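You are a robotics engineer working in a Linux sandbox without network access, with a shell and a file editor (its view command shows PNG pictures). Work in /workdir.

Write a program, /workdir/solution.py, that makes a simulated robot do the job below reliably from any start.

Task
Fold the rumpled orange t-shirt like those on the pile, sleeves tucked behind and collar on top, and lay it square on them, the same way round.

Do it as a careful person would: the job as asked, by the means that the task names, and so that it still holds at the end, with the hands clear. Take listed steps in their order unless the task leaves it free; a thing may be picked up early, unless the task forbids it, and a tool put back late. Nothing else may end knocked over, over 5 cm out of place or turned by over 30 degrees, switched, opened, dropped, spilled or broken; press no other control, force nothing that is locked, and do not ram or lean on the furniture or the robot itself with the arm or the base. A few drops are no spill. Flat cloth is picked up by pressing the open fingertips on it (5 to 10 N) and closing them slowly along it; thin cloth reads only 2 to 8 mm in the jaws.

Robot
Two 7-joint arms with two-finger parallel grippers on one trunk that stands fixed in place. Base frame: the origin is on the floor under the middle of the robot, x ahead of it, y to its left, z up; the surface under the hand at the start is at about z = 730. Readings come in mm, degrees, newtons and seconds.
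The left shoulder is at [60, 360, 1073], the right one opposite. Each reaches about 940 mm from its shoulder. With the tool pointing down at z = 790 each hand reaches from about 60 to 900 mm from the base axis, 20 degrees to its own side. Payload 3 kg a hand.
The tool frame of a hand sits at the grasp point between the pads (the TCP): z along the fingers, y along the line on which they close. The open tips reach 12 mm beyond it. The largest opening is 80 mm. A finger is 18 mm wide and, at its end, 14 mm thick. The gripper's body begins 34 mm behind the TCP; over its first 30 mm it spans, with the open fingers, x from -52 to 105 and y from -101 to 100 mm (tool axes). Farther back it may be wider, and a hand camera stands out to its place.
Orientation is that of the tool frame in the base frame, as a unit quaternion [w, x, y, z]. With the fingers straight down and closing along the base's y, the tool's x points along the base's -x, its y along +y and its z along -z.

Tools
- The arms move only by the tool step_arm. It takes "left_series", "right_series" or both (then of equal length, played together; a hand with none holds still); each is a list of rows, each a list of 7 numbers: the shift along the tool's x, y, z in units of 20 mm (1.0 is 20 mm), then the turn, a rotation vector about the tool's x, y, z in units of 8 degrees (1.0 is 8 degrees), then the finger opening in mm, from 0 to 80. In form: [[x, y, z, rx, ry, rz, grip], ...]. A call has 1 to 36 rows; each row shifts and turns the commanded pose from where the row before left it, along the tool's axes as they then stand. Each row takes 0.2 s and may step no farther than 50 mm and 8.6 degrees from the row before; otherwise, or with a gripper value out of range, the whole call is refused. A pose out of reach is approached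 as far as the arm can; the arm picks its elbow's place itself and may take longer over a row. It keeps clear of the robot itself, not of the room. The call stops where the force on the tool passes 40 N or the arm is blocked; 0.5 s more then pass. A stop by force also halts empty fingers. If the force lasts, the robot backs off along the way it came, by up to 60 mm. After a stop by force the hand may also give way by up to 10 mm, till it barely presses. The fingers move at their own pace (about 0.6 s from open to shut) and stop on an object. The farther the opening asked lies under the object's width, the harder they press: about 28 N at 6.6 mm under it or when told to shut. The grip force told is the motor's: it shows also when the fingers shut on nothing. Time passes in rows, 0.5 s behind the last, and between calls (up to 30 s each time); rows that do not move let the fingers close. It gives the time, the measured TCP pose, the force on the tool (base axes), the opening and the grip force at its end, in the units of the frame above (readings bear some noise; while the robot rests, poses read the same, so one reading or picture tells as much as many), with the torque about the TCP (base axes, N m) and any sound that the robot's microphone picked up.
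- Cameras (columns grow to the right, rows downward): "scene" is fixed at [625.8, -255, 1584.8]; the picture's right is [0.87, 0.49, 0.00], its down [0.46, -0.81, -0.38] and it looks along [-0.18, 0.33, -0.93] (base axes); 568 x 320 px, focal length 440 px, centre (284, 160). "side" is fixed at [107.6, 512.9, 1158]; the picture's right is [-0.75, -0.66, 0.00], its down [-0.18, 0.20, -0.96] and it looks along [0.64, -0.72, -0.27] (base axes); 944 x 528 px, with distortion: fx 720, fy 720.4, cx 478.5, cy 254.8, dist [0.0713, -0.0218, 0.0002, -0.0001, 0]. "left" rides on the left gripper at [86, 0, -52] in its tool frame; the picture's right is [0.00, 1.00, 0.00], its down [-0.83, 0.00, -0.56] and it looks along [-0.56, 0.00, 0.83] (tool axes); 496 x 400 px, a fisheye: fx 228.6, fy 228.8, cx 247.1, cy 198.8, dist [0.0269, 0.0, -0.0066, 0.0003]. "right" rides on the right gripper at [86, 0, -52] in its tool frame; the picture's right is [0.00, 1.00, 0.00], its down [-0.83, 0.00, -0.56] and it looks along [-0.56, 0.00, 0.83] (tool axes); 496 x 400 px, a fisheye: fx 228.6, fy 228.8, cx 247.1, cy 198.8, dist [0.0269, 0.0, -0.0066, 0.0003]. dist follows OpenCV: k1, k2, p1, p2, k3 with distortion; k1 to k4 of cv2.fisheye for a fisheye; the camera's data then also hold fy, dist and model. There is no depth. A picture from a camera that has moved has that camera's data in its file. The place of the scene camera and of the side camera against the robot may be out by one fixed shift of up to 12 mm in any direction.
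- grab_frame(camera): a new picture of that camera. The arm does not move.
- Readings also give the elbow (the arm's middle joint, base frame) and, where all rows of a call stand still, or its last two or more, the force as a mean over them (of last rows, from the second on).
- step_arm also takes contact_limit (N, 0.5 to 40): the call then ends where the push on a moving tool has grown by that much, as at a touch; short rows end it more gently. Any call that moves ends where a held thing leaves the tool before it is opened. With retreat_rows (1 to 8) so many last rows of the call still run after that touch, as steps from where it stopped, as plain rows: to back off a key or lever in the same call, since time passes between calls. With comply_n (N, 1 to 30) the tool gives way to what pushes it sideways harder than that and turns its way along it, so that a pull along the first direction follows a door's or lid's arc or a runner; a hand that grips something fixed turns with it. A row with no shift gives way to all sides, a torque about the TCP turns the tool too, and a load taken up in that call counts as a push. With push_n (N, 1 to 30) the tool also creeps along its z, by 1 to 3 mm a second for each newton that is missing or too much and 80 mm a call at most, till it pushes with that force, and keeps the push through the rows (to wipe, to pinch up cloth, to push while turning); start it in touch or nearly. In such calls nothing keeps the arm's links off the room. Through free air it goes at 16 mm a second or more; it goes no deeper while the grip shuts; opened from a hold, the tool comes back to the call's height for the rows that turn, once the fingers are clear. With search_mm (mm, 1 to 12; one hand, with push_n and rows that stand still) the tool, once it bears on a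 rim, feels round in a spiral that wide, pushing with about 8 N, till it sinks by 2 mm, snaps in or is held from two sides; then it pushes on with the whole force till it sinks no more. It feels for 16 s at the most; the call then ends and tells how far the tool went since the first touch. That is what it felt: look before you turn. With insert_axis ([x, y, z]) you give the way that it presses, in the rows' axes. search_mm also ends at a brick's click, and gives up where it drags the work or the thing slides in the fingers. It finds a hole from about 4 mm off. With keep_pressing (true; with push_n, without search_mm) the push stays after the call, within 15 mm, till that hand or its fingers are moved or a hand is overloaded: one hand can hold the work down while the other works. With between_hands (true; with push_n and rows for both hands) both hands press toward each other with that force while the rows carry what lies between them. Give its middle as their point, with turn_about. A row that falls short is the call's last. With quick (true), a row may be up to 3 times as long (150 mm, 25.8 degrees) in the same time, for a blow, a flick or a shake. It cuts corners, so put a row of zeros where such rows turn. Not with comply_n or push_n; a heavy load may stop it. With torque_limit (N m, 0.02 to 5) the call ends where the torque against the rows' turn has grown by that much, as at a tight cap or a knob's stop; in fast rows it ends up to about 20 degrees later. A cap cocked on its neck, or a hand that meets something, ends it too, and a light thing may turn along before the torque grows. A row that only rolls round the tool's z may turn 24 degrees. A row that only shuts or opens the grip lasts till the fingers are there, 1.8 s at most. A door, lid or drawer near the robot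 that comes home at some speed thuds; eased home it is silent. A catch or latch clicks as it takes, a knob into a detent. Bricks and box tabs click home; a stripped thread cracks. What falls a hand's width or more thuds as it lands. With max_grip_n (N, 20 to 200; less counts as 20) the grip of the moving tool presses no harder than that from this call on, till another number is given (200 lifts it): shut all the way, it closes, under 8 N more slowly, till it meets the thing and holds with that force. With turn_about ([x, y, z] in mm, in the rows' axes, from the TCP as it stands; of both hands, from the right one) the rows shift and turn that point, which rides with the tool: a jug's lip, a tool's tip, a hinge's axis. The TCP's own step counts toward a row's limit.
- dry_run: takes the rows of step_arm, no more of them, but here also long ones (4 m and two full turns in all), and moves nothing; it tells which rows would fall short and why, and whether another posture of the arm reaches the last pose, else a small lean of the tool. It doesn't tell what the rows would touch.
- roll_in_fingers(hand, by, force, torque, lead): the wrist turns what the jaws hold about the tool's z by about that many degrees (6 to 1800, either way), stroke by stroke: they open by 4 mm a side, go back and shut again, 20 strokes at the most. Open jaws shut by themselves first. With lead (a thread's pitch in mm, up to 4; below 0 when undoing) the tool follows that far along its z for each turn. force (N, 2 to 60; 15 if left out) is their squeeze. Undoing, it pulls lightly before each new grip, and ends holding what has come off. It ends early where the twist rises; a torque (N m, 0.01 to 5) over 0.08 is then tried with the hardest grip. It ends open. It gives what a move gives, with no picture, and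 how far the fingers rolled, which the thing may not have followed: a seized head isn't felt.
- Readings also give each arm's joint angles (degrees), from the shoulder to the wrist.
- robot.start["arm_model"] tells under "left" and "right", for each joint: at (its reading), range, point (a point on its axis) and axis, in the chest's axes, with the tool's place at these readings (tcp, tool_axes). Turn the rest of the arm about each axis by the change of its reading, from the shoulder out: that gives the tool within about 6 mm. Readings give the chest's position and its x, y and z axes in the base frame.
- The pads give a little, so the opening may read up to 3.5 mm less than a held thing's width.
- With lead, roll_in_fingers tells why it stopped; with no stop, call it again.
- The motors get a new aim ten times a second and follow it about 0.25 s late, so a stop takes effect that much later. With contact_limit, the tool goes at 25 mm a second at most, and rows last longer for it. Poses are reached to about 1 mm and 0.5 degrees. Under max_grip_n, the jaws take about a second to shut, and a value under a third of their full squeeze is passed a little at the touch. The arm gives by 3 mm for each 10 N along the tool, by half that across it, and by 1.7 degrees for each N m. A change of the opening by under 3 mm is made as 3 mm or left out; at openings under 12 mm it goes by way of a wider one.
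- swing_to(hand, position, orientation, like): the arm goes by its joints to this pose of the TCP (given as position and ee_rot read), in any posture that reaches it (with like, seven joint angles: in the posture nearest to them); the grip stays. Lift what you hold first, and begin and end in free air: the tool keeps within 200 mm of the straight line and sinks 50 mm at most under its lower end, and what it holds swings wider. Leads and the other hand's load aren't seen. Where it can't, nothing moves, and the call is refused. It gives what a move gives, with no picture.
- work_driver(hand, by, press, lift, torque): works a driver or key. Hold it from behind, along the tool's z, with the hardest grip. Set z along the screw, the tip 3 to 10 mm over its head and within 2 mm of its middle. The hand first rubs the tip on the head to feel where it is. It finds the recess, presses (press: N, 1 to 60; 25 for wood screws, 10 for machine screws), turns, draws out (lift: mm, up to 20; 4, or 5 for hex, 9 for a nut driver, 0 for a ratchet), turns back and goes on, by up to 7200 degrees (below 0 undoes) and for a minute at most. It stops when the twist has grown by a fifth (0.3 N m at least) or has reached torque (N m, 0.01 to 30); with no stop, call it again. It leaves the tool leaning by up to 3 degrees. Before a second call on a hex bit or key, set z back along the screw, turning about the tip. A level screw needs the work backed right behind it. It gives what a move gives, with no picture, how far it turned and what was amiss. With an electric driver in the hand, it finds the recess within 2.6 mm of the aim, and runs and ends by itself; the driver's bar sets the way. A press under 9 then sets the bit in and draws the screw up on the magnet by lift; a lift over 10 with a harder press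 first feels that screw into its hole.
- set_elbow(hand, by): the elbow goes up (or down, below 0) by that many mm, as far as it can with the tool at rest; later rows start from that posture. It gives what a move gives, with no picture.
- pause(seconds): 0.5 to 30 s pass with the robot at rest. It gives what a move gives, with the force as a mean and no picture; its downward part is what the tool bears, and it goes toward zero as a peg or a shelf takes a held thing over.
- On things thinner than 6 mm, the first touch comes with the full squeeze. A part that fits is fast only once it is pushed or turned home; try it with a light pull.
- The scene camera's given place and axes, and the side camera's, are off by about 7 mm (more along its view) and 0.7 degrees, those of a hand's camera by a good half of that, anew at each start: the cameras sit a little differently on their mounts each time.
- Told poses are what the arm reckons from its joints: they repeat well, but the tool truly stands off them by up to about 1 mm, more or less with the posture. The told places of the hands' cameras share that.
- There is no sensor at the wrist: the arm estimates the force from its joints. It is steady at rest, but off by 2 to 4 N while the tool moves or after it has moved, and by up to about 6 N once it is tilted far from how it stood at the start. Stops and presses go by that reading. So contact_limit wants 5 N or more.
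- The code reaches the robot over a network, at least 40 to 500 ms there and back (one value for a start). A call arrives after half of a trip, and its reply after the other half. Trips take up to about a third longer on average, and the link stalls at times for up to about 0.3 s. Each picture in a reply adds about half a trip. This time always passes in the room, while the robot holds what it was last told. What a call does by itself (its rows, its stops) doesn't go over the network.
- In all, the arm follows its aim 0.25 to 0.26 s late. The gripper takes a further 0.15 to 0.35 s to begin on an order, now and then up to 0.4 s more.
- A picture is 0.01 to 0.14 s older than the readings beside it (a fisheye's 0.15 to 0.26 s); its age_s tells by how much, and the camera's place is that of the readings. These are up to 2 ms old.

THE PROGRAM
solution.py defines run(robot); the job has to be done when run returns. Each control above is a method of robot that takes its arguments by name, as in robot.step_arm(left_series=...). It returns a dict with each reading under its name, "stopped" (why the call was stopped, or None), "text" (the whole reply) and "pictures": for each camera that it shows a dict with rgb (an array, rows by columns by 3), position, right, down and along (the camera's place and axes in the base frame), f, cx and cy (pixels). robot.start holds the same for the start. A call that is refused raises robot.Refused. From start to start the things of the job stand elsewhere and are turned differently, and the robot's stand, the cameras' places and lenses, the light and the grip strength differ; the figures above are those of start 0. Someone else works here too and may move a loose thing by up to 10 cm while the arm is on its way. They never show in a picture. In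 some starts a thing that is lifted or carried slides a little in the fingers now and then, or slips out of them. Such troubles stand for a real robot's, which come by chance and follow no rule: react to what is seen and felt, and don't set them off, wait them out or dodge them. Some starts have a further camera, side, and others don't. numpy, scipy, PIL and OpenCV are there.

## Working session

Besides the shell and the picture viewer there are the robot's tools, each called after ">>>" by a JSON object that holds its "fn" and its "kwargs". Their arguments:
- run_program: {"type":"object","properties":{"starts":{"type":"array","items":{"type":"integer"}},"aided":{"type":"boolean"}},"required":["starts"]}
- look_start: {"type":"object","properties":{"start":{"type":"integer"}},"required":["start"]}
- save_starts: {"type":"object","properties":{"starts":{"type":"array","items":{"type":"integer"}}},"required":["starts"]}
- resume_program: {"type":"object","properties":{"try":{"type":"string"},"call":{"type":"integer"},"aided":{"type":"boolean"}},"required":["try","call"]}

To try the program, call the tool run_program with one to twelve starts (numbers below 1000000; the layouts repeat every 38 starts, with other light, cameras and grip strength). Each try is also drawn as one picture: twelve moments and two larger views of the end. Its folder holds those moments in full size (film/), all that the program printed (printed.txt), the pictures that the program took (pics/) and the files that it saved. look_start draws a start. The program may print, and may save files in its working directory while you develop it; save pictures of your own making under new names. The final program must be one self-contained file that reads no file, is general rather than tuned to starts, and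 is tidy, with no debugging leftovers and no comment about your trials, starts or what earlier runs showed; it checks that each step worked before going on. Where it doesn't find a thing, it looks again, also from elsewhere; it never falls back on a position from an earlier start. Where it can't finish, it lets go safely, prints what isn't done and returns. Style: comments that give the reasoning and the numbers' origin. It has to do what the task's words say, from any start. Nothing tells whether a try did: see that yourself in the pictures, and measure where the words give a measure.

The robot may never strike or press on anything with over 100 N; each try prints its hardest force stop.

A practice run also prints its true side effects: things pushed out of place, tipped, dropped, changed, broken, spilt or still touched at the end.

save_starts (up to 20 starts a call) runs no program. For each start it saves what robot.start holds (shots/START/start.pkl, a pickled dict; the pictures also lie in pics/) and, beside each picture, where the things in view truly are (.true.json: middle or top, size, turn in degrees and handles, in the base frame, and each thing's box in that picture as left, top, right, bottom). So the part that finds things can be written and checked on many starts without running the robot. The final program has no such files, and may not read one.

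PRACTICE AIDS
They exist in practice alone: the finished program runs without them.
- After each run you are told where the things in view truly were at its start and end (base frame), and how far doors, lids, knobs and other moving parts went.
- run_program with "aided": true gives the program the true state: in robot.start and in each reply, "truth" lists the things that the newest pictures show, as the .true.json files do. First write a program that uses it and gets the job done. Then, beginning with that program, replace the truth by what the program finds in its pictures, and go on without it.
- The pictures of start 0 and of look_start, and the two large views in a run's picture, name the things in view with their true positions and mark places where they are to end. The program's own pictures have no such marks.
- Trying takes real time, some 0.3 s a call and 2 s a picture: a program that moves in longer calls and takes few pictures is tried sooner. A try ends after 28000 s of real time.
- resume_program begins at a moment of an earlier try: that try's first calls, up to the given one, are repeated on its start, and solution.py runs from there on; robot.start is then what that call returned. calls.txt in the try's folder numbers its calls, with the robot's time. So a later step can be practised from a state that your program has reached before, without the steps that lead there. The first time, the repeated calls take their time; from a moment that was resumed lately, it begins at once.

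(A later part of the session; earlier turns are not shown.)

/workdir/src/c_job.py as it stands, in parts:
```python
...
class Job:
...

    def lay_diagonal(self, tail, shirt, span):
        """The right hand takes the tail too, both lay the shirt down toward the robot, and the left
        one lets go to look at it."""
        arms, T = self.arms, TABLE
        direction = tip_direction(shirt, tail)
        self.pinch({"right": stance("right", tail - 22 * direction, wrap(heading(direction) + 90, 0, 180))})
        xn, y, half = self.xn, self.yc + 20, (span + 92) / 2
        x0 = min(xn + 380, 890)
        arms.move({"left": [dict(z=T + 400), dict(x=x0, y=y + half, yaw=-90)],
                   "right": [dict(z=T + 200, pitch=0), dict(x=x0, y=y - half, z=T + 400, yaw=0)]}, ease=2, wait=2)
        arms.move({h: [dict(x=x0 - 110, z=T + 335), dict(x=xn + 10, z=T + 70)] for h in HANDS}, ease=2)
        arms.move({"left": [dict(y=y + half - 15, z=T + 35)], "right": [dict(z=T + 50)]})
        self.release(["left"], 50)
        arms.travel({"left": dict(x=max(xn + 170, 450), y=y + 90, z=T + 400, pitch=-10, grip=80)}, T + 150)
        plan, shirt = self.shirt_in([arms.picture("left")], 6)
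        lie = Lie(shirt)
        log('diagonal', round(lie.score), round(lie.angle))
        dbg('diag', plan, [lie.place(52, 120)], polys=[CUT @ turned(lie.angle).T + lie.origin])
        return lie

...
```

>>> {"fn": "run_program", "kwargs": {"starts": [7,2,21,0,12,25,13,10,35,17,27,6], "aided": true}}

```text
start 7: the program ran to its end; ended at 464 s after 221 calls; force stops 0; side effects: none; picture: runs/031_start7/film.png
truly, at the start (base frame, mm): orange t-shirt middle [606.0, -45.0, 756.0], its own corners (two of the hem, then the upper outer ends) [[546.0, -48.0, 736.0], [587.0, -13.0, 732.0], [603.0, -80.0, 731.0], [654.0, 93.0, 737.0]], the middle of its top edge [656.0, -23.0, 732.0], 20% lying open; folded orange t-shirt middle [614.0, -321.0, 761.0], turned -121.0 degrees; folded orange t-shirt middle [609.0, -323.0, 740.0], turned -123.0 degrees
truly, at the end (base frame, mm): orange t-shirt middle [550.0, 186.0, 735.0], its own corners (two of the hem, then the upper outer ends) [[703.0, -44.0, 734.0], [426.0, -32.0, 752.0], [552.0, 277.0, 742.0], [769.0, 315.0, 731.0]], the middle of its top edge [511.0, 396.0, 732.0], 80% lying open
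Setback: forced
EXC KeyError('opened')

start 2: the program ran to its end; ended at 582 s after 228 calls; force stops 0; side effects: shirt is still touched; picture: runs/031_start2/film.png
truly, at the start (base frame, mm): orange t-shirt middle [684.0, 121.0, 756.0], its own corners (two of the hem, then the upper outer ends) [[643.0, 77.0, 736.0], [648.0, 130.0, 732.0], [706.0, 94.0, 731.0], [621.0, 253.0, 737.0]], the middle of its top edge [704.0, 172.0, 732.0], 20% lying open; folded orange t-shirt middle [668.0, -204.0, 761.0], turned -118.0 degrees; folded orange t-shirt middle [662.0, -206.0, 740.0], turned -121.0 degrees
truly, at the end (base frame, mm): orange t-shirt middle [572.0, 323.0, 739.0], its own corners (two of the hem, then the upper outer ends) [[805.0, 486.0, 740.0], [807.0, 167.0, 740.0], [487.0, 104.0, 751.0], [506.0, 554.0, 748.0]], the middle of its top edge [520.0, 299.0, 737.0], 76% lying open; folded orange t-shirt middle [658.0, -192.0, 761.0], turned -114.0 degrees; folded orange t-shirt middle [661.0, -197.0, 740.0], turned -114.0 degrees
Setback: forced
EXC KeyError('time')

start 21: the program ran to its end; ended at 583 s after 231 calls; force stops 0; side effects: shirt is still touched; picture: runs/031_start21/film.png
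truly, at the start (base frame, mm): orange t-shirt middle [683.0, 47.0, 756.0], its own corners (two of the hem, then the upper outer ends) [[631.0, 19.0, 736.0], [653.0, 68.0, 732.0], [697.0, 15.0, 731.0], [668.0, 193.0, 737.0]], the middle of its top edge [720.0, 90.0, 732.0], 20% lying open; folded orange t-shirt middle [760.0, -403.0, 761.0], turned -74.0 degrees; folded orange t-shirt middle [762.0, -405.0, 740.0], turned -77.0 degrees
truly, at the end (base frame, mm): orange t-shirt middle [585.0, 206.0, 799.0], its own corners (two of the hem, then the upper outer ends) [[598.0, -22.0, 743.0], [564.0, 206.0, 741.0], [634.0, 328.0, 1007.0], [552.0, 85.0, 731.0]], the middle of its top edge [685.0, 289.0, 782.0], 28% lying open
Setback: forced
EXC KeyError('time')

start 0: the program ran to its end; ended at 583 s after 226 calls; force stops 1, the hardest at 40 N; side effects: none; picture: runs/031_start0/film.png
truly, at the start (base frame, mm): orange t-shirt middle [641.0, -54.0, 756.0], its own corners (two of the hem, then the upper outer ends) [[585.0, -73.0, 736.0], [614.0, -28.0, 732.0], [649.0, -88.0, 731.0], [650.0, 91.0, 737.0]], the middle of its top edge [684.0, -19.0, 732.0], 20% lying open; folded orange t-shirt middle [686.0, -355.0, 761.0], turned -89.0 degrees; folded orange t-shirt middle [684.0, -363.0, 740.0], turned -92.0 degrees
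truly, at the end (base frame, mm): orange t-shirt middle [416.0, 188.0, 745.0], its own corners (two of the hem, then the upper outer ends) [[414.0, -16.0, 745.0], [423.0, 3.0, 743.0], [508.0, 231.0, 758.0], [358.0, 150.0, 741.0]], the middle of its top edge [399.0, 334.0, 732.0], 36% lying open
Setback: forced
EXC KeyError('time')

start 12: the program ran to its end; ended at 581 s after 261 calls; force stops 1, the hardest at 40 N; side effects: none; picture: runs/031_start12/film.png
truly, at the start (base frame, mm): orange t-shirt middle [574.0, -166.0, 756.0], its own corners (two of the hem, then the upper outer ends) [[522.0, -196.0, 736.0], [542.0, -146.0, 732.0], [588.0, -198.0, 731.0], [554.0, -22.0, 737.0]], the middle of its top edge [609.0, -123.0, 732.0], 20% lying open
truly, at the end (base frame, mm): orange t-shirt middle [472.0, 165.0, 736.0], its own corners (two of the hem, then the upper outer ends) [[359.0, 369.0, 762.0], [546.0, 213.0, 740.0], [341.0, -97.0, 741.0], [700.0, 282.0, 732.0]], the middle of its top edge [595.0, 18.0, 732.0], 67% lying open
Setback: forced
EXC KeyError('time')

start 25: the program ran to its end; ended at 464 s after 191 calls; force stops 0; side effects: none; picture: runs/031_start25/film.png
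truly, at the start (base frame, mm): orange t-shirt middle [467.0, -2.0, 756.0], its own corners (two of the hem, then the upper outer ends) [[425.0, -45.0, 736.0], [431.0, 9.0, 732.0], [489.0, -28.0, 731.0], [407.0, 132.0, 737.0]], the middle of its top edge [488.0, 50.0, 732.0], 20% lying open; folded orange t-shirt middle [459.0, -276.0, 761.0], turned -118.0 degrees; folded orange t-shirt middle [454.0, -278.0, 740.0], turned -121.0 degrees
truly, at the end (base frame, mm): orange t-shirt middle [422.0, 271.0, 737.0], its own corners (two of the hem, then the upper outer ends) [[267.0, 46.0, 738.0], [583.0, 51.0, 742.0], [614.0, 403.0, 734.0], [420.0, 377.0, 742.0]], the middle of its top edge [348.0, 471.0, 732.0], 71% lying open
Setback: the shirt does not come to lie smooth
EXC KeyError('opened')

start 13: the program ran to its end; ended at 303 s after 133 calls; force stops 0; side effects: none; picture: runs/031_start13/film.png
truly, at the start (base frame, mm): orange t-shirt middle [615.0, -205.0, 756.0], its own corners (two of the hem, then the upper outer ends) [[558.0, -219.0, 736.0], [591.0, -177.0, 732.0], [620.0, -239.0, 731.0], [635.0, -60.0, 737.0]], the middle of its top edge [661.0, -173.0, 732.0], 20% lying open; folded orange t-shirt middle [650.0, -586.0, 761.0], turned -74.0 degrees; folded orange t-shirt middle [652.0, -588.0, 740.0], turned -77.0 degrees
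truly, at the end (base frame, mm): orange t-shirt middle [652.0, -575.0, 786.0], its own corners (two of the hem, then the upper outer ends) [[718.0, -485.0, 777.0], [762.0, -632.0, 773.0], [698.0, -527.0, 797.0], [685.0, -542.0, 788.0]], the middle of its top edge [768.0, -538.0, 770.0], 28% lying open; folded orange t-shirt middle [656.0, -584.0, 761.0], turned -73.0 degrees; folded orange t-shirt middle [658.0, -580.0, 740.0], turned -75.0 degrees
The shirt lies folded on the pile.

start 10: the program ran to its end; ended at 335 s after 156 calls; force stops 0; side effects: none; picture: runs/031_start10/film.png
truly, at the start (base frame, mm): orange t-shirt middle [430.0, 43.0, 756.0], its own corners (two of the hem, then the upper outer ends) [[376.0, 18.0, 736.0], [400.0, 66.0, 732.0], [441.0, 10.0, 731.0], [422.0, 189.0, 737.0]], the middle of its top edge [468.0, 83.0, 732.0], 21% lying open; folded orange t-shirt middle [381.0, -311.0, 761.0], turned -93.0 degrees; wash basket middle [745.0, 560.0, 795.0], turned -90.0 degrees; folded orange t-shirt middle [378.0, -322.0, 740.0], turned -96.0 degrees
truly, at the end (base frame, mm): orange t-shirt middle [372.0, -296.0, 784.0], its own corners (two of the hem, then the upper outer ends) [[448.0, -210.0, 783.0], [434.0, -372.0, 783.0], [448.0, -276.0, 783.0], [406.0, -242.0, 788.0]], the middle of its top edge [479.0, -310.0, 773.0], 31% lying open; folded orange t-shirt middle [380.0, -296.0, 761.0], turned -91.0 degrees; folded orange t-shirt middle [380.0, -303.0, 740.0], turned -93.0 degrees
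The shirt lies folded on the pile.

start 35: the program ran to its end; ended at 267 s after 136 calls; force stops 0; side effects: none; picture: runs/031_start35/film.png
truly, at the start (base frame, mm): orange t-shirt middle [571.0, 76.0, 756.0], its own corners (two of the hem, then the upper outer ends) [[515.0, 55.0, 736.0], [544.0, 101.0, 732.0], [580.0, 42.0, 731.0], [576.0, 222.0, 737.0]], the middle of its top edge [613.0, 112.0, 732.0], 20% lying open; folded orange t-shirt middle [680.0, -269.0, 761.0], turned -110.0 degrees; folded orange t-shirt middle [676.0, -275.0, 740.0], turned -112.0 degrees
truly, at the end (base frame, mm): orange t-shirt middle [664.0, -269.0, 784.0], its own corners (two of the hem, then the upper outer ends) [[761.0, -203.0, 780.0], [715.0, -357.0, 781.0], [732.0, -253.0, 786.0], [723.0, -248.0, 781.0]], the middle of its top edge [791.0, -313.0, 773.0], 31% lying open; folded orange t-shirt middle [680.0, -272.0, 761.0], turned -108.0 degrees; folded orange t-shirt middle [682.0, -282.0, 740.0], turned -110.0 degrees
The shirt lies folded on the pile.

start 17: the program ran to its end; ended at 492 s after 205 calls; force stops 0; side effects: none; picture: runs/031_start17/film.png
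truly, at the start (base frame, mm): orange t-shirt middle [437.0, -80.0, 756.0], its own corners (two of the hem, then the upper outer ends) [[379.0, -92.0, 736.0], [413.0, -51.0, 732.0], [441.0, -114.0, 731.0], [463.0, 64.0, 737.0]], the middle of its top edge [484.0, -50.0, 732.0], 20% lying open; folded orange t-shirt middle [405.0, -424.0, 761.0], turned -69.0 degrees; wash basket middle [745.0, 460.0, 795.0], turned -90.0 degrees; folded orange t-shirt middle [407.0, -428.0, 740.0], turned -72.0 degrees
truly, at the end (base frame, mm): orange t-shirt middle [451.0, 97.0, 755.0], its own corners (two of the hem, then the upper outer ends) [[454.0, 204.0, 758.0], [433.0, 233.0, 732.0], [435.0, 211.0, 731.0], [421.0, 125.0, 784.0]], the middle of its top edge [493.0, 141.0, 759.0], 20% lying open; folded orange t-shirt middle [416.0, -412.0, 761.0], turned -69.0 degrees; folded orange t-shirt middle [417.0, -416.0, 740.0], turned -70.0 degrees
Setback: a pinch caught nothing
Not done: the shirt does not lie folded on the pile.

start 27: the program ran to its end; ended at 300 s after 146 calls; force stops 0; side effects: none; picture: runs/031_start27/film.png
truly, at the start (base frame, mm): orange t-shirt middle [557.0, 17.0, 756.0], its own corners (two of the hem, then the upper outer ends) [[505.0, -13.0, 736.0], [525.0, 37.0, 732.0], [570.0, -16.0, 731.0], [538.0, 161.0, 737.0]], the middle of its top edge [592.0, 59.0, 732.0], 20% lying open; folded orange t-shirt middle [626.0, -390.0, 761.0], turned -108.0 degrees; folded orange t-shirt middle [622.0, -398.0, 740.0], turned -111.0 degrees; wash basket middle [845.0, 460.0, 795.0], turned -90.0 degrees
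truly, at the end (base frame, mm): orange t-shirt middle [599.0, -380.0, 785.0], its own corners (two of the hem, then the upper outer ends) [[699.0, -298.0, 757.0], [665.0, -497.0, 775.0], [653.0, -367.0, 798.0], [659.0, -333.0, 788.0]], the middle of its top edge [709.0, -425.0, 773.0], 30% lying open; folded orange t-shirt middle [615.0, -391.0, 761.0], turned -107.0 degrees; folded orange t-shirt middle [617.0, -397.0, 740.0], turned -109.0 degrees
The shirt lies folded on the pile.

start 6: the program ran to its end; ended at 323 s after 138 calls; force stops 0; side effects: none; picture: runs/031_start6/film.png
truly, at the start (base frame, mm): orange t-shirt middle [441.0, -205.0, 756.0], its own corners (two of the hem, then the upper outer ends) [[393.0, -241.0, 736.0], [407.0, -189.0, 732.0], [458.0, -235.0, 731.0], [403.0, -63.0, 737.0]], the middle of its top edge [470.0, -158.0, 732.0], 21% lying open; folded orange t-shirt middle [484.0, -540.0, 761.0], turned -80.0 degrees; folded orange t-shirt middle [486.0, -541.0, 740.0], turned -83.0 degrees
truly, at the end (base frame, mm): orange t-shirt middle [474.0, -546.0, 784.0], its own corners (two of the hem, then the upper outer ends) [[566.0, -476.0, 786.0], [581.0, -618.0, 773.0], [524.0, -519.0, 782.0], [492.0, -472.0, 793.0]], the middle of its top edge [604.0, -518.0, 773.0], 31% lying open; folded orange t-shirt middle [493.0, -538.0, 761.0], turned -79.0 degrees; folded orange t-shirt middle [496.0, -537.0, 740.0], turned -81.0 degrees
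The shirt lies folded on the pile.
```

```bash
cd /workdir; for s in 7 2 21 0 12 25 13 10 35 17 27 6; do echo "== $s"; grep -E '^(tail|diagonal|lie|TROUBLE|stack|folded|variant again)' runs/031_start$s/log.txt | sed -E "s/fold \[.*\] bow/bow/; s/^tail \[.*\] /T/; s/^diagonal /D/; s/^folded \[[^]]*\]/F/" | cut -c1-135 | awk '{ if ($0 ~ /^(T[0-9]|D)/) printf "%s; ", $0; else print }'; done
```

```text
== 7
T393; D661 -137; lie 528 -80 up False length 509 wedge 96 hem 313 True bow 8 span [ 87.  91. 121.] False
lie 635 -87 up True length 498 wedge 100 hem 293 True bow 1 span [ 94.  98. 106.] False
lie 597 -85 up False length 506 wedge 95 hem 292 True bow 2 span [ 93.  87. 110.] True
F 93.1 length 480 widths [209, 210, 213, 211, 209, 206, 201] widest 109
F 97.6 length 244 widths [215, 209, 209, 206, 210, 210, 213] widest 113
F 97.7 length 244 widths [215, 210, 208, 208, 210, 210, 214] widest 111
stack over [ 5. 11.] neck [118.  -2.] angle 3.0 [11.5, 4.5, 2.3, 8.3, 3.0, 3.5, 420.0] False 0.63
TROUBLE forced ['run', 'work', '_c']
T267; D330 143; T395; D601 -140; lie 634 -82 up False length 491 wedge 104 hem 308 True bow 2 span [ 95.  99. 141.] False
== 2
T400; D683 -138; lie 523 -83 up False length 490 wedge 98 hem 298 True bow 2 span [ 94. 101. 124.] False
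lie 635 -89 up True length 480 wedge 102 hem 286 True bow 4 span [101. 101. 100.] False
lie 589 -87 up False length 493 wedge 98 hem 278 True bow 4 span [100.  95. 100.] True
F 90.5 length 466 widths [201, 201, 205, 209, 207, 199, 199] widest 106
F 91.0 length 229 widths [207, 209, 209, 207, 207, 207, 207] widest 106
F 91.2 length 229 widths [208, 209, 209, 207, 207, 207, 207] widest 105
stack over [11.  8.] neck [108.  20.] angle 1.3 [10.8, 8.0, 19.9, 2.1, 1.3, 1.8, 248.0] True 0.95
variant again half 89 mid 7 8 start -127 free 202 skew 0
stack over [6. 5.] neck [102.   8.] angle -0.7 [5.9, 11.0, 7.9, 7.8, 0.7, 1.2, 348.0] False 0.73
TROUBLE forced ['run', 'work', '_c']
T284; D283 109; T323; == 21
T396; D628 -135; lie 542 -82 up False length 494 wedge 99 hem 302 True bow 9 span [ 81.  95. 128.] False
lie 707 -90 up True length 487 wedge 101 hem 280 True bow 2 span [107. 104.  97.] False
lie 591 -87 up False length 492 wedge 98 hem 278 True bow 1 span [104.  95. 101.] True
F 90.7 length 472 widths [201, 207, 211, 211, 207, 207, 207] widest 106
F 86.7 length 234 widths [210, 209, 211, 213, 214, 215, 213] widest 110
F 86.8 length 234 widths [210, 209, 211, 212, 213, 215, 214] widest 110
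stack over [12.  2.] neck [115.  15.] angle 0.2 [12.2, 5.0, 15.4, 5.0, 0.2, 2.0, 188.0] False 0.74
TROUBLE forced ['run', 'work', '_c']
T249; D299 133; T352; D503 -139; T313; D461 -142; == 0
T405; D615 -136; lie 511 -82 up False length 499 wedge 98 hem 324 True bow 19 span [ 76.  95. 138.] False
lie 567 -89 up True length 498 wedge 104 hem 276 True bow 3 span [101. 106.  93.] False
lie 563 -87 up False length 502 wedge 99 hem 272 True bow 2 span [99. 99. 90.] True
F 89.5 length 486 widths [203, 201, 205, 207, 207, 209, 209] widest 109
F 88.0 length 260 widths [202, 207, 205, 208, 212, 215, 215] widest 109
F 87.5 length 261 widths [199, 205, 205, 207, 212, 215, 215] widest 108
stack over [28. 10.] neck [103.  13.] angle -1.1 [28.3, 8.0, 13.5, 7.1, 1.1, 2.5, 104.0] True 1.13
variant again half 84 mid 3 1 start -128 free 198 skew 4
stack over [-1. 11.] neck [104.  20.] angle 0.8 [11.1, 9.0, 20.2, 5.6, 0.8, 2.7, 176.0] True 0.96
TROUBLE forced ['run', 'work', '_c']
T0; T256; D282 -13; == 12
T400; D607 -136; lie 581 -81 up False length 495 wedge 100 hem 324 True bow 18 span [ 81. 103. 135.] False
lie 611 -89 up True length 488 wedge 102 hem 280 True bow 3 span [105. 100.  97.] False
lie 605 -88 up False length 502 wedge 99 hem 278 True bow 2 span [104.  97.  99.] True
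F 94.1 length 482 widths [225, 228, 224, 217, 212, 210, 207] widest 116
F 93.8 length 244 widths [218, 216, 217, 219, 215, 213, 219] widest 115
F 94.1 length 242 widths [217, 216, 220, 220, 216, 216, 220] widest 114
stack over [17. 20.] neck [118.   9.] angle 3.2 [19.9, 15.0, 9.0, 7.8, 3.2, 3.0, 448.0] True 1.0
variant again half 92 mid -2 3 start -128 free 213 skew -1
stack over [18. 15.] neck [108.  13.] angle 3.0 [18.5, 9.0, 12.7, 1.7, 3.0, 3.2, 60.0] False 0.74
TROUBLE forced ['run', 'work', '_c']
T385; D250 -170; T261; D461 -166; T368; D592 138; == 25
T387; D635 -133; lie 536 -81 up False length 489 wedge 97 hem 296 True bow 17 span [ 77.  86. 129.] False
lie 589 -86 up True length 481 wedge 108 hem 273 False bow 1 span [90. 94. 88.] False
lie 558 -90 up False length 485 wedge 97 hem 248 True bow 2 span [94. 79. 66.] False
lie 573 -88 up True length 478 wedge 100 hem 268 True bow 2 span [91. 89. 80.] False
lie 496 -84 up False length 484 wedge 96 hem 272 True bow 2 span [85. 74. 91.] False
TROUBLE the shirt does not come to lie smooth ['run', 'work', 'fold_near_side']
T301; D367 -104; T350; D620 -136; T329; D557 -143; T363; D614 -138; lie 413 -76 up True length 469 wedge 103 hem 305 False bow 24 span [ 64.  72. 101.] False
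== 13
T410; D584 -135; lie 558 -85 up False length 483 wedge 102 hem 290 True bow 3 span [115. 116. 122.] False
lie 585 -89 up True length 474 wedge 102 hem 291 True bow 1 span [104. 104. 112.] False
lie 595 -87 up False length 485 wedge 98 hem 288 True bow 2 span [105.  98. 108.] True
F 92.3 length 464 widths [209, 214, 217, 219, 215, 209, 211] widest 112
F 91.5 length 221 widths [219, 219, 215, 215, 215, 213, 213] widest 111
F 91.6 length 223 widths [221, 219, 215, 216, 215, 213, 213] widest 111
stack over [ 7. 10.] neck [124.   9.] angle -2.0 [9.9, 9.5, 8.7, 13.9, 2.0, 3.0, 132.0] False 0.63
stack over [9. 6.] neck [124.  10.] angle -1.2 [8.6, 10.0, 10.5, 14.4, 1.2, 3.2, 128.0] False 0.67
== 10
T389; D592 -128; lie 509 -79 up False length 494 wedge 99 hem 323 True bow 18 span [ 68.  84. 142.] False
lie 656 -88 up True length 486 wedge 104 hem 284 True bow 2 span [95. 98. 97.] False
lie 589 -86 up False length 498 wedge 97 hem 282 True bow 1 span [ 95.  85. 103.] True
F 92.0 length 475 widths [206, 205, 211, 214, 211, 209, 205] widest 110
F 94.4 length 246 widths [229, 223, 222, 220, 216, 216, 216] widest 116
F 94.2 length 246 widths [229, 225, 221, 219, 215, 215, 215] widest 115
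stack over [ 9. 22.] neck [124. -14.] angle -1.3 [21.9, 7.0, 14.2, 14.3, 1.3, 1.8, 20.0] False 0.88
stack over [ 8. 22.] neck [127. -16.] angle -1.4 [21.6, 5.0, 16.2, 16.6, 1.4, 1.9, 44.0] True 0.86
== 35
T395; D700 -137; lie 582 -82 up False length 502 wedge 98 hem 320 True bow 13 span [ 89.  98. 130.] False
lie 705 -87 up True length 496 wedge 103 hem 289 True bow 1 span [106. 103. 101.] False
lie 663 -87 up False length 503 wedge 97 hem 288 True bow 3 span [ 99.  93. 102.] True
F 93.2 length 480 widths [209, 213, 216, 209, 203, 202, 199] widest 111
F 98.2 length 252 widths [217, 213, 212, 209, 205, 209, 212] widest 110
F 98.2 length 251 widths [217, 214, 213, 210, 207, 208, 213] widest 109
stack over [14. 13.] neck [119.  -5.] angle 0.6 [13.6, 6.5, 5.5, 9.2, 0.6, 3.2, 0.0] False 0.59
stack over [12. 12.] neck [110.  -5.] angle -1.1 [12.3, 5.0, 5.3, 0.4, 1.1, 3.0, 60.0] False 0.54
== 17
T407; D650 -139; lie 524 -86 up False length 491 wedge 99 hem 284 True bow 3 span [ 76. 117. 111.] False
lie 645 -85 up True length 483 wedge 102 hem 282 True bow 4 span [81. 89. 96.] False
lie 628 -87 up False length 498 wedge 95 hem 282 True bow 2 span [106. 106. 103.] True
F 91.5 length 479 widths [211, 214, 215, 215, 217, 217, 219] widest 111
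F 95.4 length 238 widths [215, 214, 218, 220, 222, 222, 226] widest 115
F 95.3 length 238 widths [216, 215, 218, 220, 222, 222, 226] widest 114
stack over [18. 27.] neck [ 99. -20.] angle -7.2 [26.7, 14.5, 20.3, 11.2, 7.2, 3.2, 256.0] True 1.07
variant again half 89 mid -1 -29 start -128 free 194 skew -10
TROUBLE a pinch caught nothing ['run', 'work', '_c', 'check_stack', 'lay_again', 'perform', 'act', 'pinch_abreast', 'pinch']
== 27
T395; D611 -135; lie 522 -82 up False length 489 wedge 100 hem 290 True bow 6 span [ 87.  96. 121.] False
lie 630 -89 up True length 475 wedge 101 hem 289 True bow 2 span [ 93.  94. 107.] False
lie 550 -87 up False length 486 wedge 95 hem 274 True bow 4 span [94. 89. 92.] True
F 91.2 length 464 widths [203, 207, 209, 213, 211, 203, 209] widest 109
F 93.1 length 228 widths [217, 217, 221, 217, 210, 209, 213] widest 112
F 93.0 length 228 widths [217, 213, 221, 217, 211, 209, 213] widest 112
stack over [ 7. 21.] neck [111.  -1.] angle -1.2 [20.6, 6.5, 0.9, 1.0, 1.2, 3.3, 336.0] False 0.82
stack over [10. 20.] neck [108.   0.] angle -0.9 [19.8, 10.0, 0.3, 1.6, 0.9, 3.1, 336.0] False 0.79
== 6
T399; D599 -136; lie 602 -85 up False length 501 wedge 99 hem 299 True bow 5 span [ 86.  97. 120.] False
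lie 633 -87 up True length 488 wedge 105 hem 292 True bow 2 span [ 97.  98. 102.] False
lie 631 -89 up False length 500 wedge 100 hem 278 True bow 2 span [98. 95. 96.] True
F 91.4 length 484 widths [205, 205, 209, 219, 219, 213, 215] widest 115
F 91.3 length 247 widths [219, 225, 225, 223, 221, 219, 225] widest 122
F 91.6 length 246 widths [215, 225, 225, 223, 221, 221, 225] widest 120
stack over [12. 21.] neck [102.  11.] angle 1.4 [20.6, 7.5, 11.4, 7.7, 1.4, 2.3, 664.0] False 0.82
stack over [12. 20.] neck [103.  11.] angle 0.7 [20.4, 8.5, 10.9, 7.2, 0.7, 2.2, 388.0] False 0.82
```

```bash
cd /workdir && python3 dev/sheet.py 031 all 'end' 6 190 0.85
```

```text
(no output)
```

View /workdir/view/a.jpg

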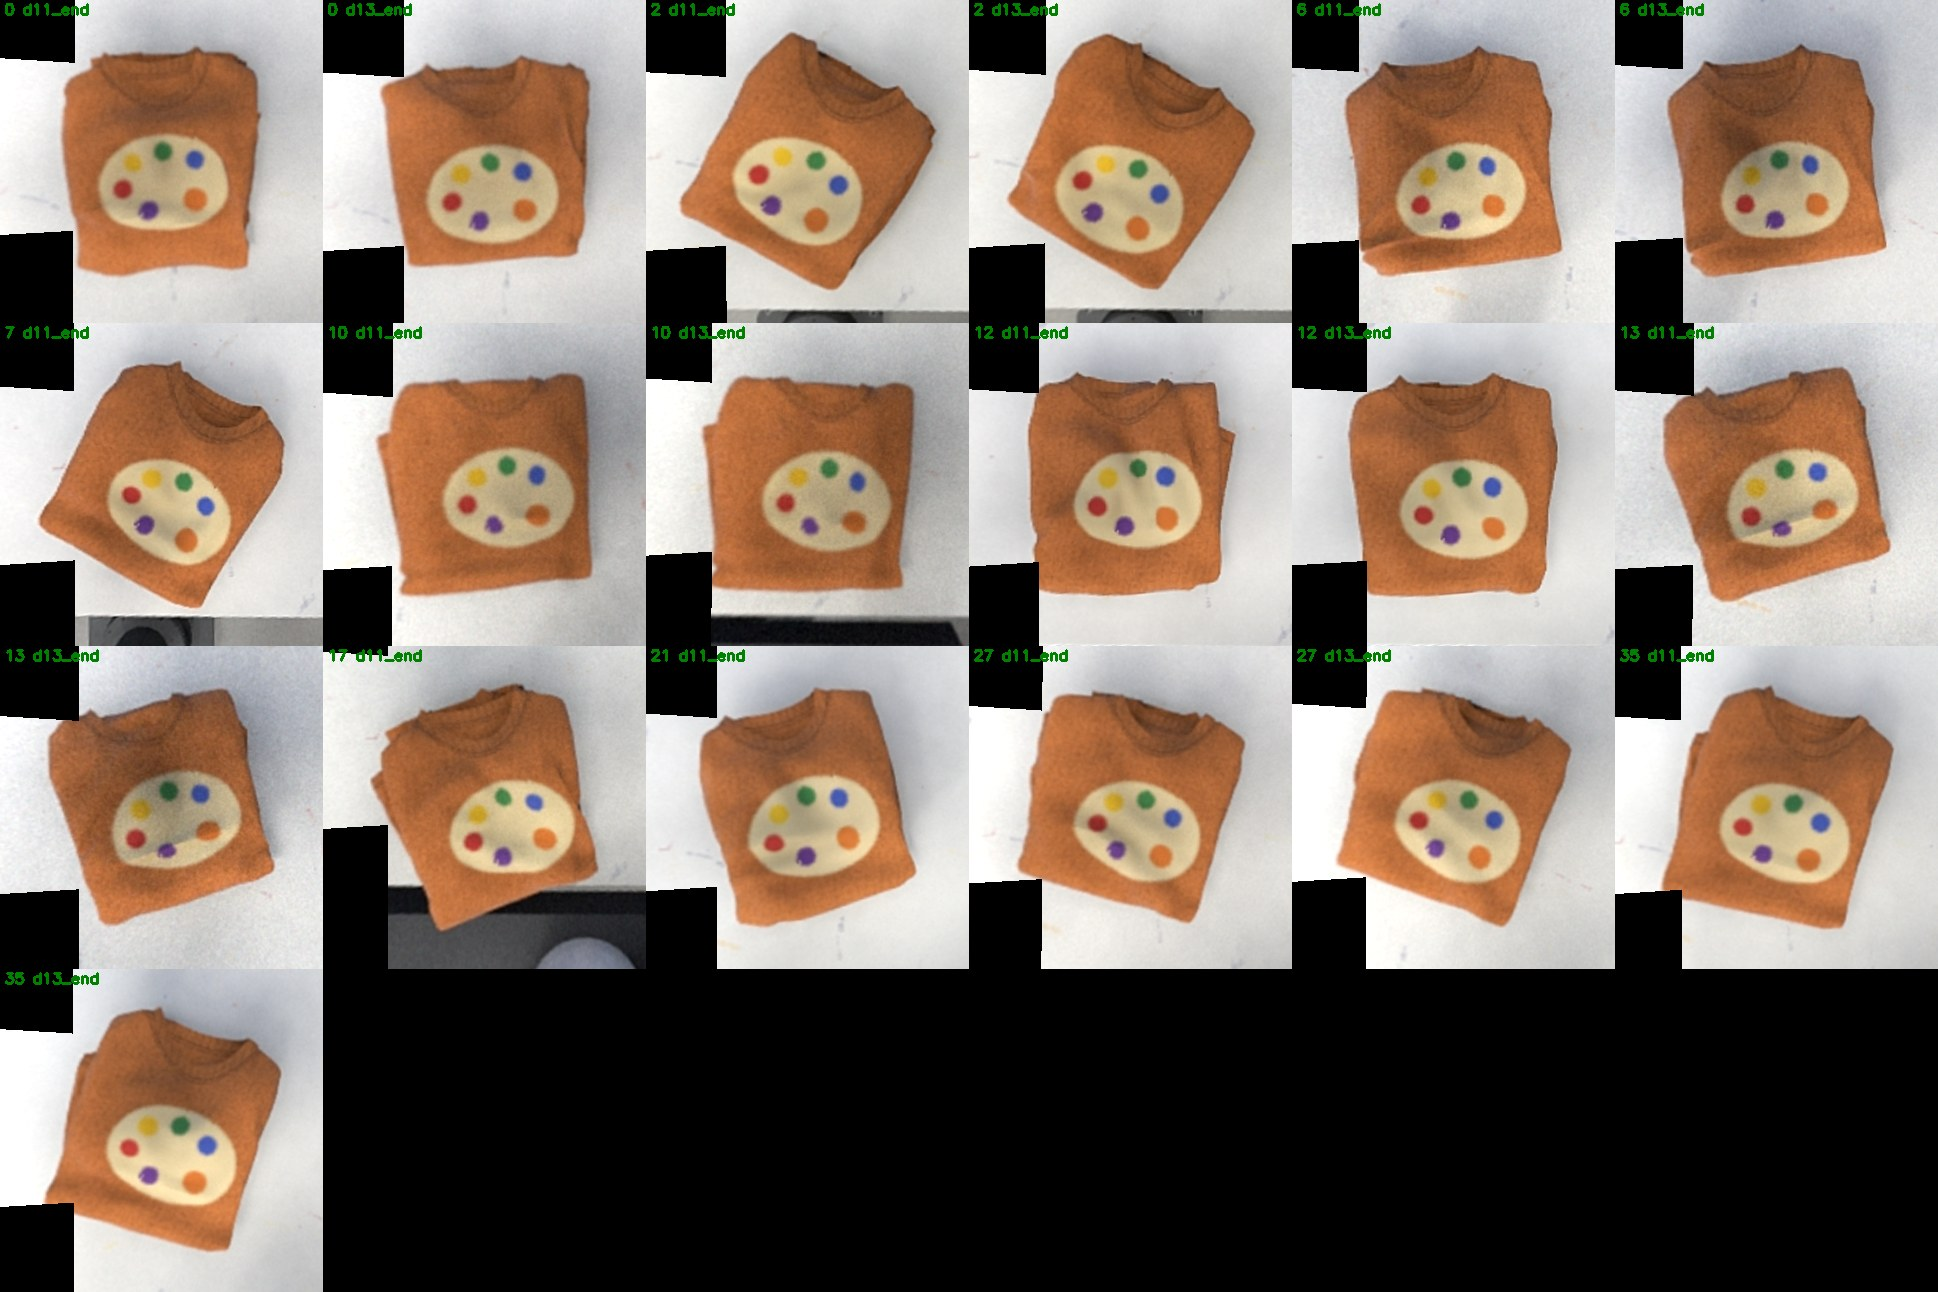

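```bash
cd /workdir && python3 - <<'E'
import cv2,glob,numpy as np,os,re
ims=[]
for s in (7,2,21,0,12,17):
    fs=sorted(glob.glob(f'runs/031_start{s}/d*.png'))
    k=[i for i,f in enumerate(fs) if 'heap' in f]
    if len(k)<2: continue
    row=[]
    for f in [f for f in fs[k[1]:] if 'again' in f or 'heap' in f or 'tail' in f][:8]:
        im=cv2.imread(f)[150:500,130:560]
        im=cv2.resize(im,None,fx=0.56,fy=0.56,interpolation=cv2.INTER_AREA)
        cv2.putText(im,f'{s} '+os.path.basename(f)[:-4],(3,14),0,0.5,(0,0,255),1)
        row.append(im)
    while len(row)<8: row.append(row[0]*0)
    ims.append(np.hstack(row))
cv2.imwrite('view/a.jpg',np.vstack(ims))
E
for s in 7 2 21 0 12; do awk '/TROUBLE/{f=1} f' runs/031_start$s/log.txt | grep -E '^(pinched|tail|diagonal)' | sed -E "s/pinched //; s/^tail \[.*\] /T/; s/^diagonal /D/; s/[{}' ]//g" | tr '\n' ' '; echo; done; awk '/variant again/{f=1} f' runs/031_start17/log.txt | cut -c1-230 | head -60
```

```text
right:0.0 right:1.6 left:4.4 T267 right:3.2 D330143 left:3.2 T395 right:3.6 D601-140 left:3.2 
right:1.6 left:5.6 T284 right:6.8 D283109 left:3.8 T323 right:3.6 
right:2.3 left:5.0 T249 right:3.7 D299133 left:3.2 T352 right:7.2 D503-139 left:3.6 T313 right:3.1 D461-142 left:4.0 
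right:0.7 right:2.6 left:5.9 T0 left:5.3 T256 right:7.3 D282-13 
right:2.2 left:7.3 T385 right:5.5 D250-170 left:6.8 T261 right:8.8 D461-166 left:3.7 T368 right:2.6 D592138 
variant again half 89 mid -1 -29 start -128 free 194 skew -10
abreast {'left': ([200.0, -178.0], np.float64(20.0)), 'right': ([265.0, -345.0], np.float64(22.0))}
#170 [1145s t=412.1] step 16  | l [202,-68,986] F[1,1,1] w47.5 q[4,-42,71,151,67,42,-50] | r [268,-453,986] F[-1,-1,0] w48.0 q[12,-65,-53,168,-27,78,-108] 
#171 [1147s t=415.3] swin 0 {'hand': 'left'} | l [200,-68,986] F[1,0,2] w47.5 q[75,-16,-3,157,1,19,-4] 
#172 [1149s t=418.9] swin 0 {'hand': 'right'} | r [264,-455,986] F[0,-2,-1] w48.0 q[-45,-46,10,169,20,75,-152] 
#173 dry every row is in reach
PERFORM lay_again 28 {(0.5, 0.5): inf}
abreast {'left': ([200.0, -178.0], np.float64(20.0)), 'right': ([265.0, -345.0], np.float64(22.0))}
#174 [1151s t=421.4] step 5  | l [200,-178,866] F[-1,0,1] w47.5 q[78,18,-2,139,5,4,-4] | r [265,-344,865] F[-1,-1,-1] w48.0 q[-35,-17,31,170,28,60,-130] 
#175 [1152s t=422.6] step 2  | l [199,-178,831] F[-1,0,0] w47.5 q[76,23,0,138,5,-2,-4] | r [265,-345,831] F[0,-1,0] w48.0 q[-36,-7,32,170,27,51,-130] 
#176 [1161s t=424.8] step 6  | l [201,-178,791] F[0,2,8] w47.5 q[77,30,-1,136,5,-6,-4] | r [265,-345,802] F[-1,-2,11] w47.3 q[-36,0,31,170,28,41,-131] 
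#177 [1193s t=429.1] step 6 {'push_n': 7.0} | l [201,-176,790] F[0,1,7] w5.3 q[75,30,1,136,5,-6,-4] | r [263,-343,794] F[2,-3,6] w0.0 q[-36,3,31,170,26,39,-130] 
pinched {'left': 5.3, 'right': 0.0}
#178 [1203s t=430.6] step 3  | r [263,-344,806] F[-2,0,2] w60.1 q[-36,0,31,170,27,43,-130] 
#179 [1211s t=431.9] step 2  | r [266,-345,804] F[-4,-3,18] w59.2 q[-36,0,31,170,27,41,-131] 
#180 [1242s t=436.2] step 6 {'push_n': 7.0} | r [262,-343,794] F[2,-2,6] w0.0 q[-36,3,30,170,26,39,-130] 
pinched {'right': 0.0}
#181 [1253s t=437.8] step 3  | r [264,-345,807] F[-1,-1,7] w71.5 q[-35,-1,30,170,27,43,-130] 
#182 [1261s t=439.1] step 2  | r [265,-346,805] F[-3,-4,15] w71.3 q[-36,-1,30,170,28,42,-132] 
#183 [1277s t=442.0] step 6 {'push_n': 7.0} | r [264,-344,801] F[0,0,0] w0.0 q[-35,2,30,170,25,42,-129] 
pinched {'right': 0.0}
#184 [1286s t=443.5] step 3  | r [264,-345,808] F[-1,-2,7] w79.4 q[-35,-2,30,170,27,43,-131] 
TROUBLE a pinch caught nothing ['run', 'work', '_c', 'check_stack', 'lay_again', 'perform', 'act', 'pinch_abreast', 'pinch']
#185 [1296s t=445.1] step 1  | r [265,-344,807] F[1,0,0] w60.5 q[-35,-1,30,170,27,43,-130] 
#186 [1315s t=448.4] step 12  | r [432,-562,1129] F[1,-1,-1] w60.5 q[-52,-25,20,134,9,70,-126] 
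#187 [1338s t=453.3] step 20  | l [454,260,1247] F[-1,1,1] w5.3 q[62,-34,-34,119,-18,91,-58] 
#188 [1355s t=457.0] step 14  | l [449,26,800] F[-1,1,1] w5.3 q[72,27,-28,132,29,26,-70] 
#189 [1360s t=458.6] step 1  | l [450,26,800] F[-2,1,0] w59.8 q[72,27,-28,133,29,26,-70] 
#190 [1366s t=460.3] step 4  | l [451,26,981] F[-2,-1,0] w59.8 q[79,1,-39,132,2,47,-50] 
#191 [1366s t=461.4] step 1  | l [450,25,979] F[-1,-1,1] w59.8 q[79,1,-39,132,1,47,-50] 
#192 [1368s t=464.9] step 13  | l [431,560,1132] F[-1,0,0] w59.8 q[44,-50,-55,132,-39,85,-84] 
#193 [1370s t=468.0] swin 0 {'hand': 'left'} | l [430,560,1130] F[-2,0,2] w59.8 q[-27,-24,-2,135,0,70,-118] 
#194 [1370s t=469.1] step 1  | l [430,560,1130] F[-2,0,2] w59.8 q[-27,-24,-1,135,-1,70,-118] 
#195 [1372s t=471.7] step 8  | r [400,-241,1070] F[-1,1,0] w80.1 q[-34,-49,54,146,19,73,-89] 
#196 [1373s t=474.7] swin 0 {'hand': 'right'} | r [400,-241,1070] F[0,2,0] w80.1 q[31,-28,-3,146,-20,73,-54] 
#197 pic right corners=[[562,116,740],[414,241,737],[369,96,751],[450,-16,742]] top_z=806 own_corners=[[454,204,758],[433,233,732],[435,211,731],[421,125,784]] lies_open=0.2 neck=[493,141,759] P[339,-228]21 P[338,-230]19
return -10 -210 1.6
route 280 [(90, np.float64(209.97000777238748))]
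shove 90 210 right 0 [282. -90. 746.]
#198 [1375s t=477.5] step 6  | r [281,-91,929] F[1,0,0] w80.1 q[46,-16,10,159,-15,46,-48] 
#199 dry every row is in reach
PERFORM shove 35 {(0.0,): inf}
#200 [1376s t=480.0] step 6  | r [282,-90,806] F[-1,0,0] w80.1 q[42,8,9,158,-36,26,-30] 
#201 [1377s t=482.1] step 6  | r [282,-91,745] F[0,1,1] w80.1 q[45,21,3,153,-50,19,-18] 
#202 [1382s t=487.2] step 21  | r [373,-312,746] F[-1,0,0] w80.1 q[32,22,-28,155,-93,4,-16] 
#203 [1383s t=489.2] step 5  | r [364,-288,931] F[-1,0,0] w80.1 q[35,-29,-19,169,-36,43,-70] 
#204 [1383s t=491.1] step 5  | r [417,-436,1070] F[1,1,0] w80.1 q[21,-36,-22,151,-35,68,-72] 
#205 pic right corners=[[562,116,740],[414,241,737],[369,96,751],[450,-16,742]] top_z=806 own_corners=[[454,204,758],[433,233,732],[435,211,731],[421,125,784]] lies_open=0.2 neck=[493,141,759] P[416,-412]21 P[417,-416]20
return -8 -10 2.7
route 0 []
```

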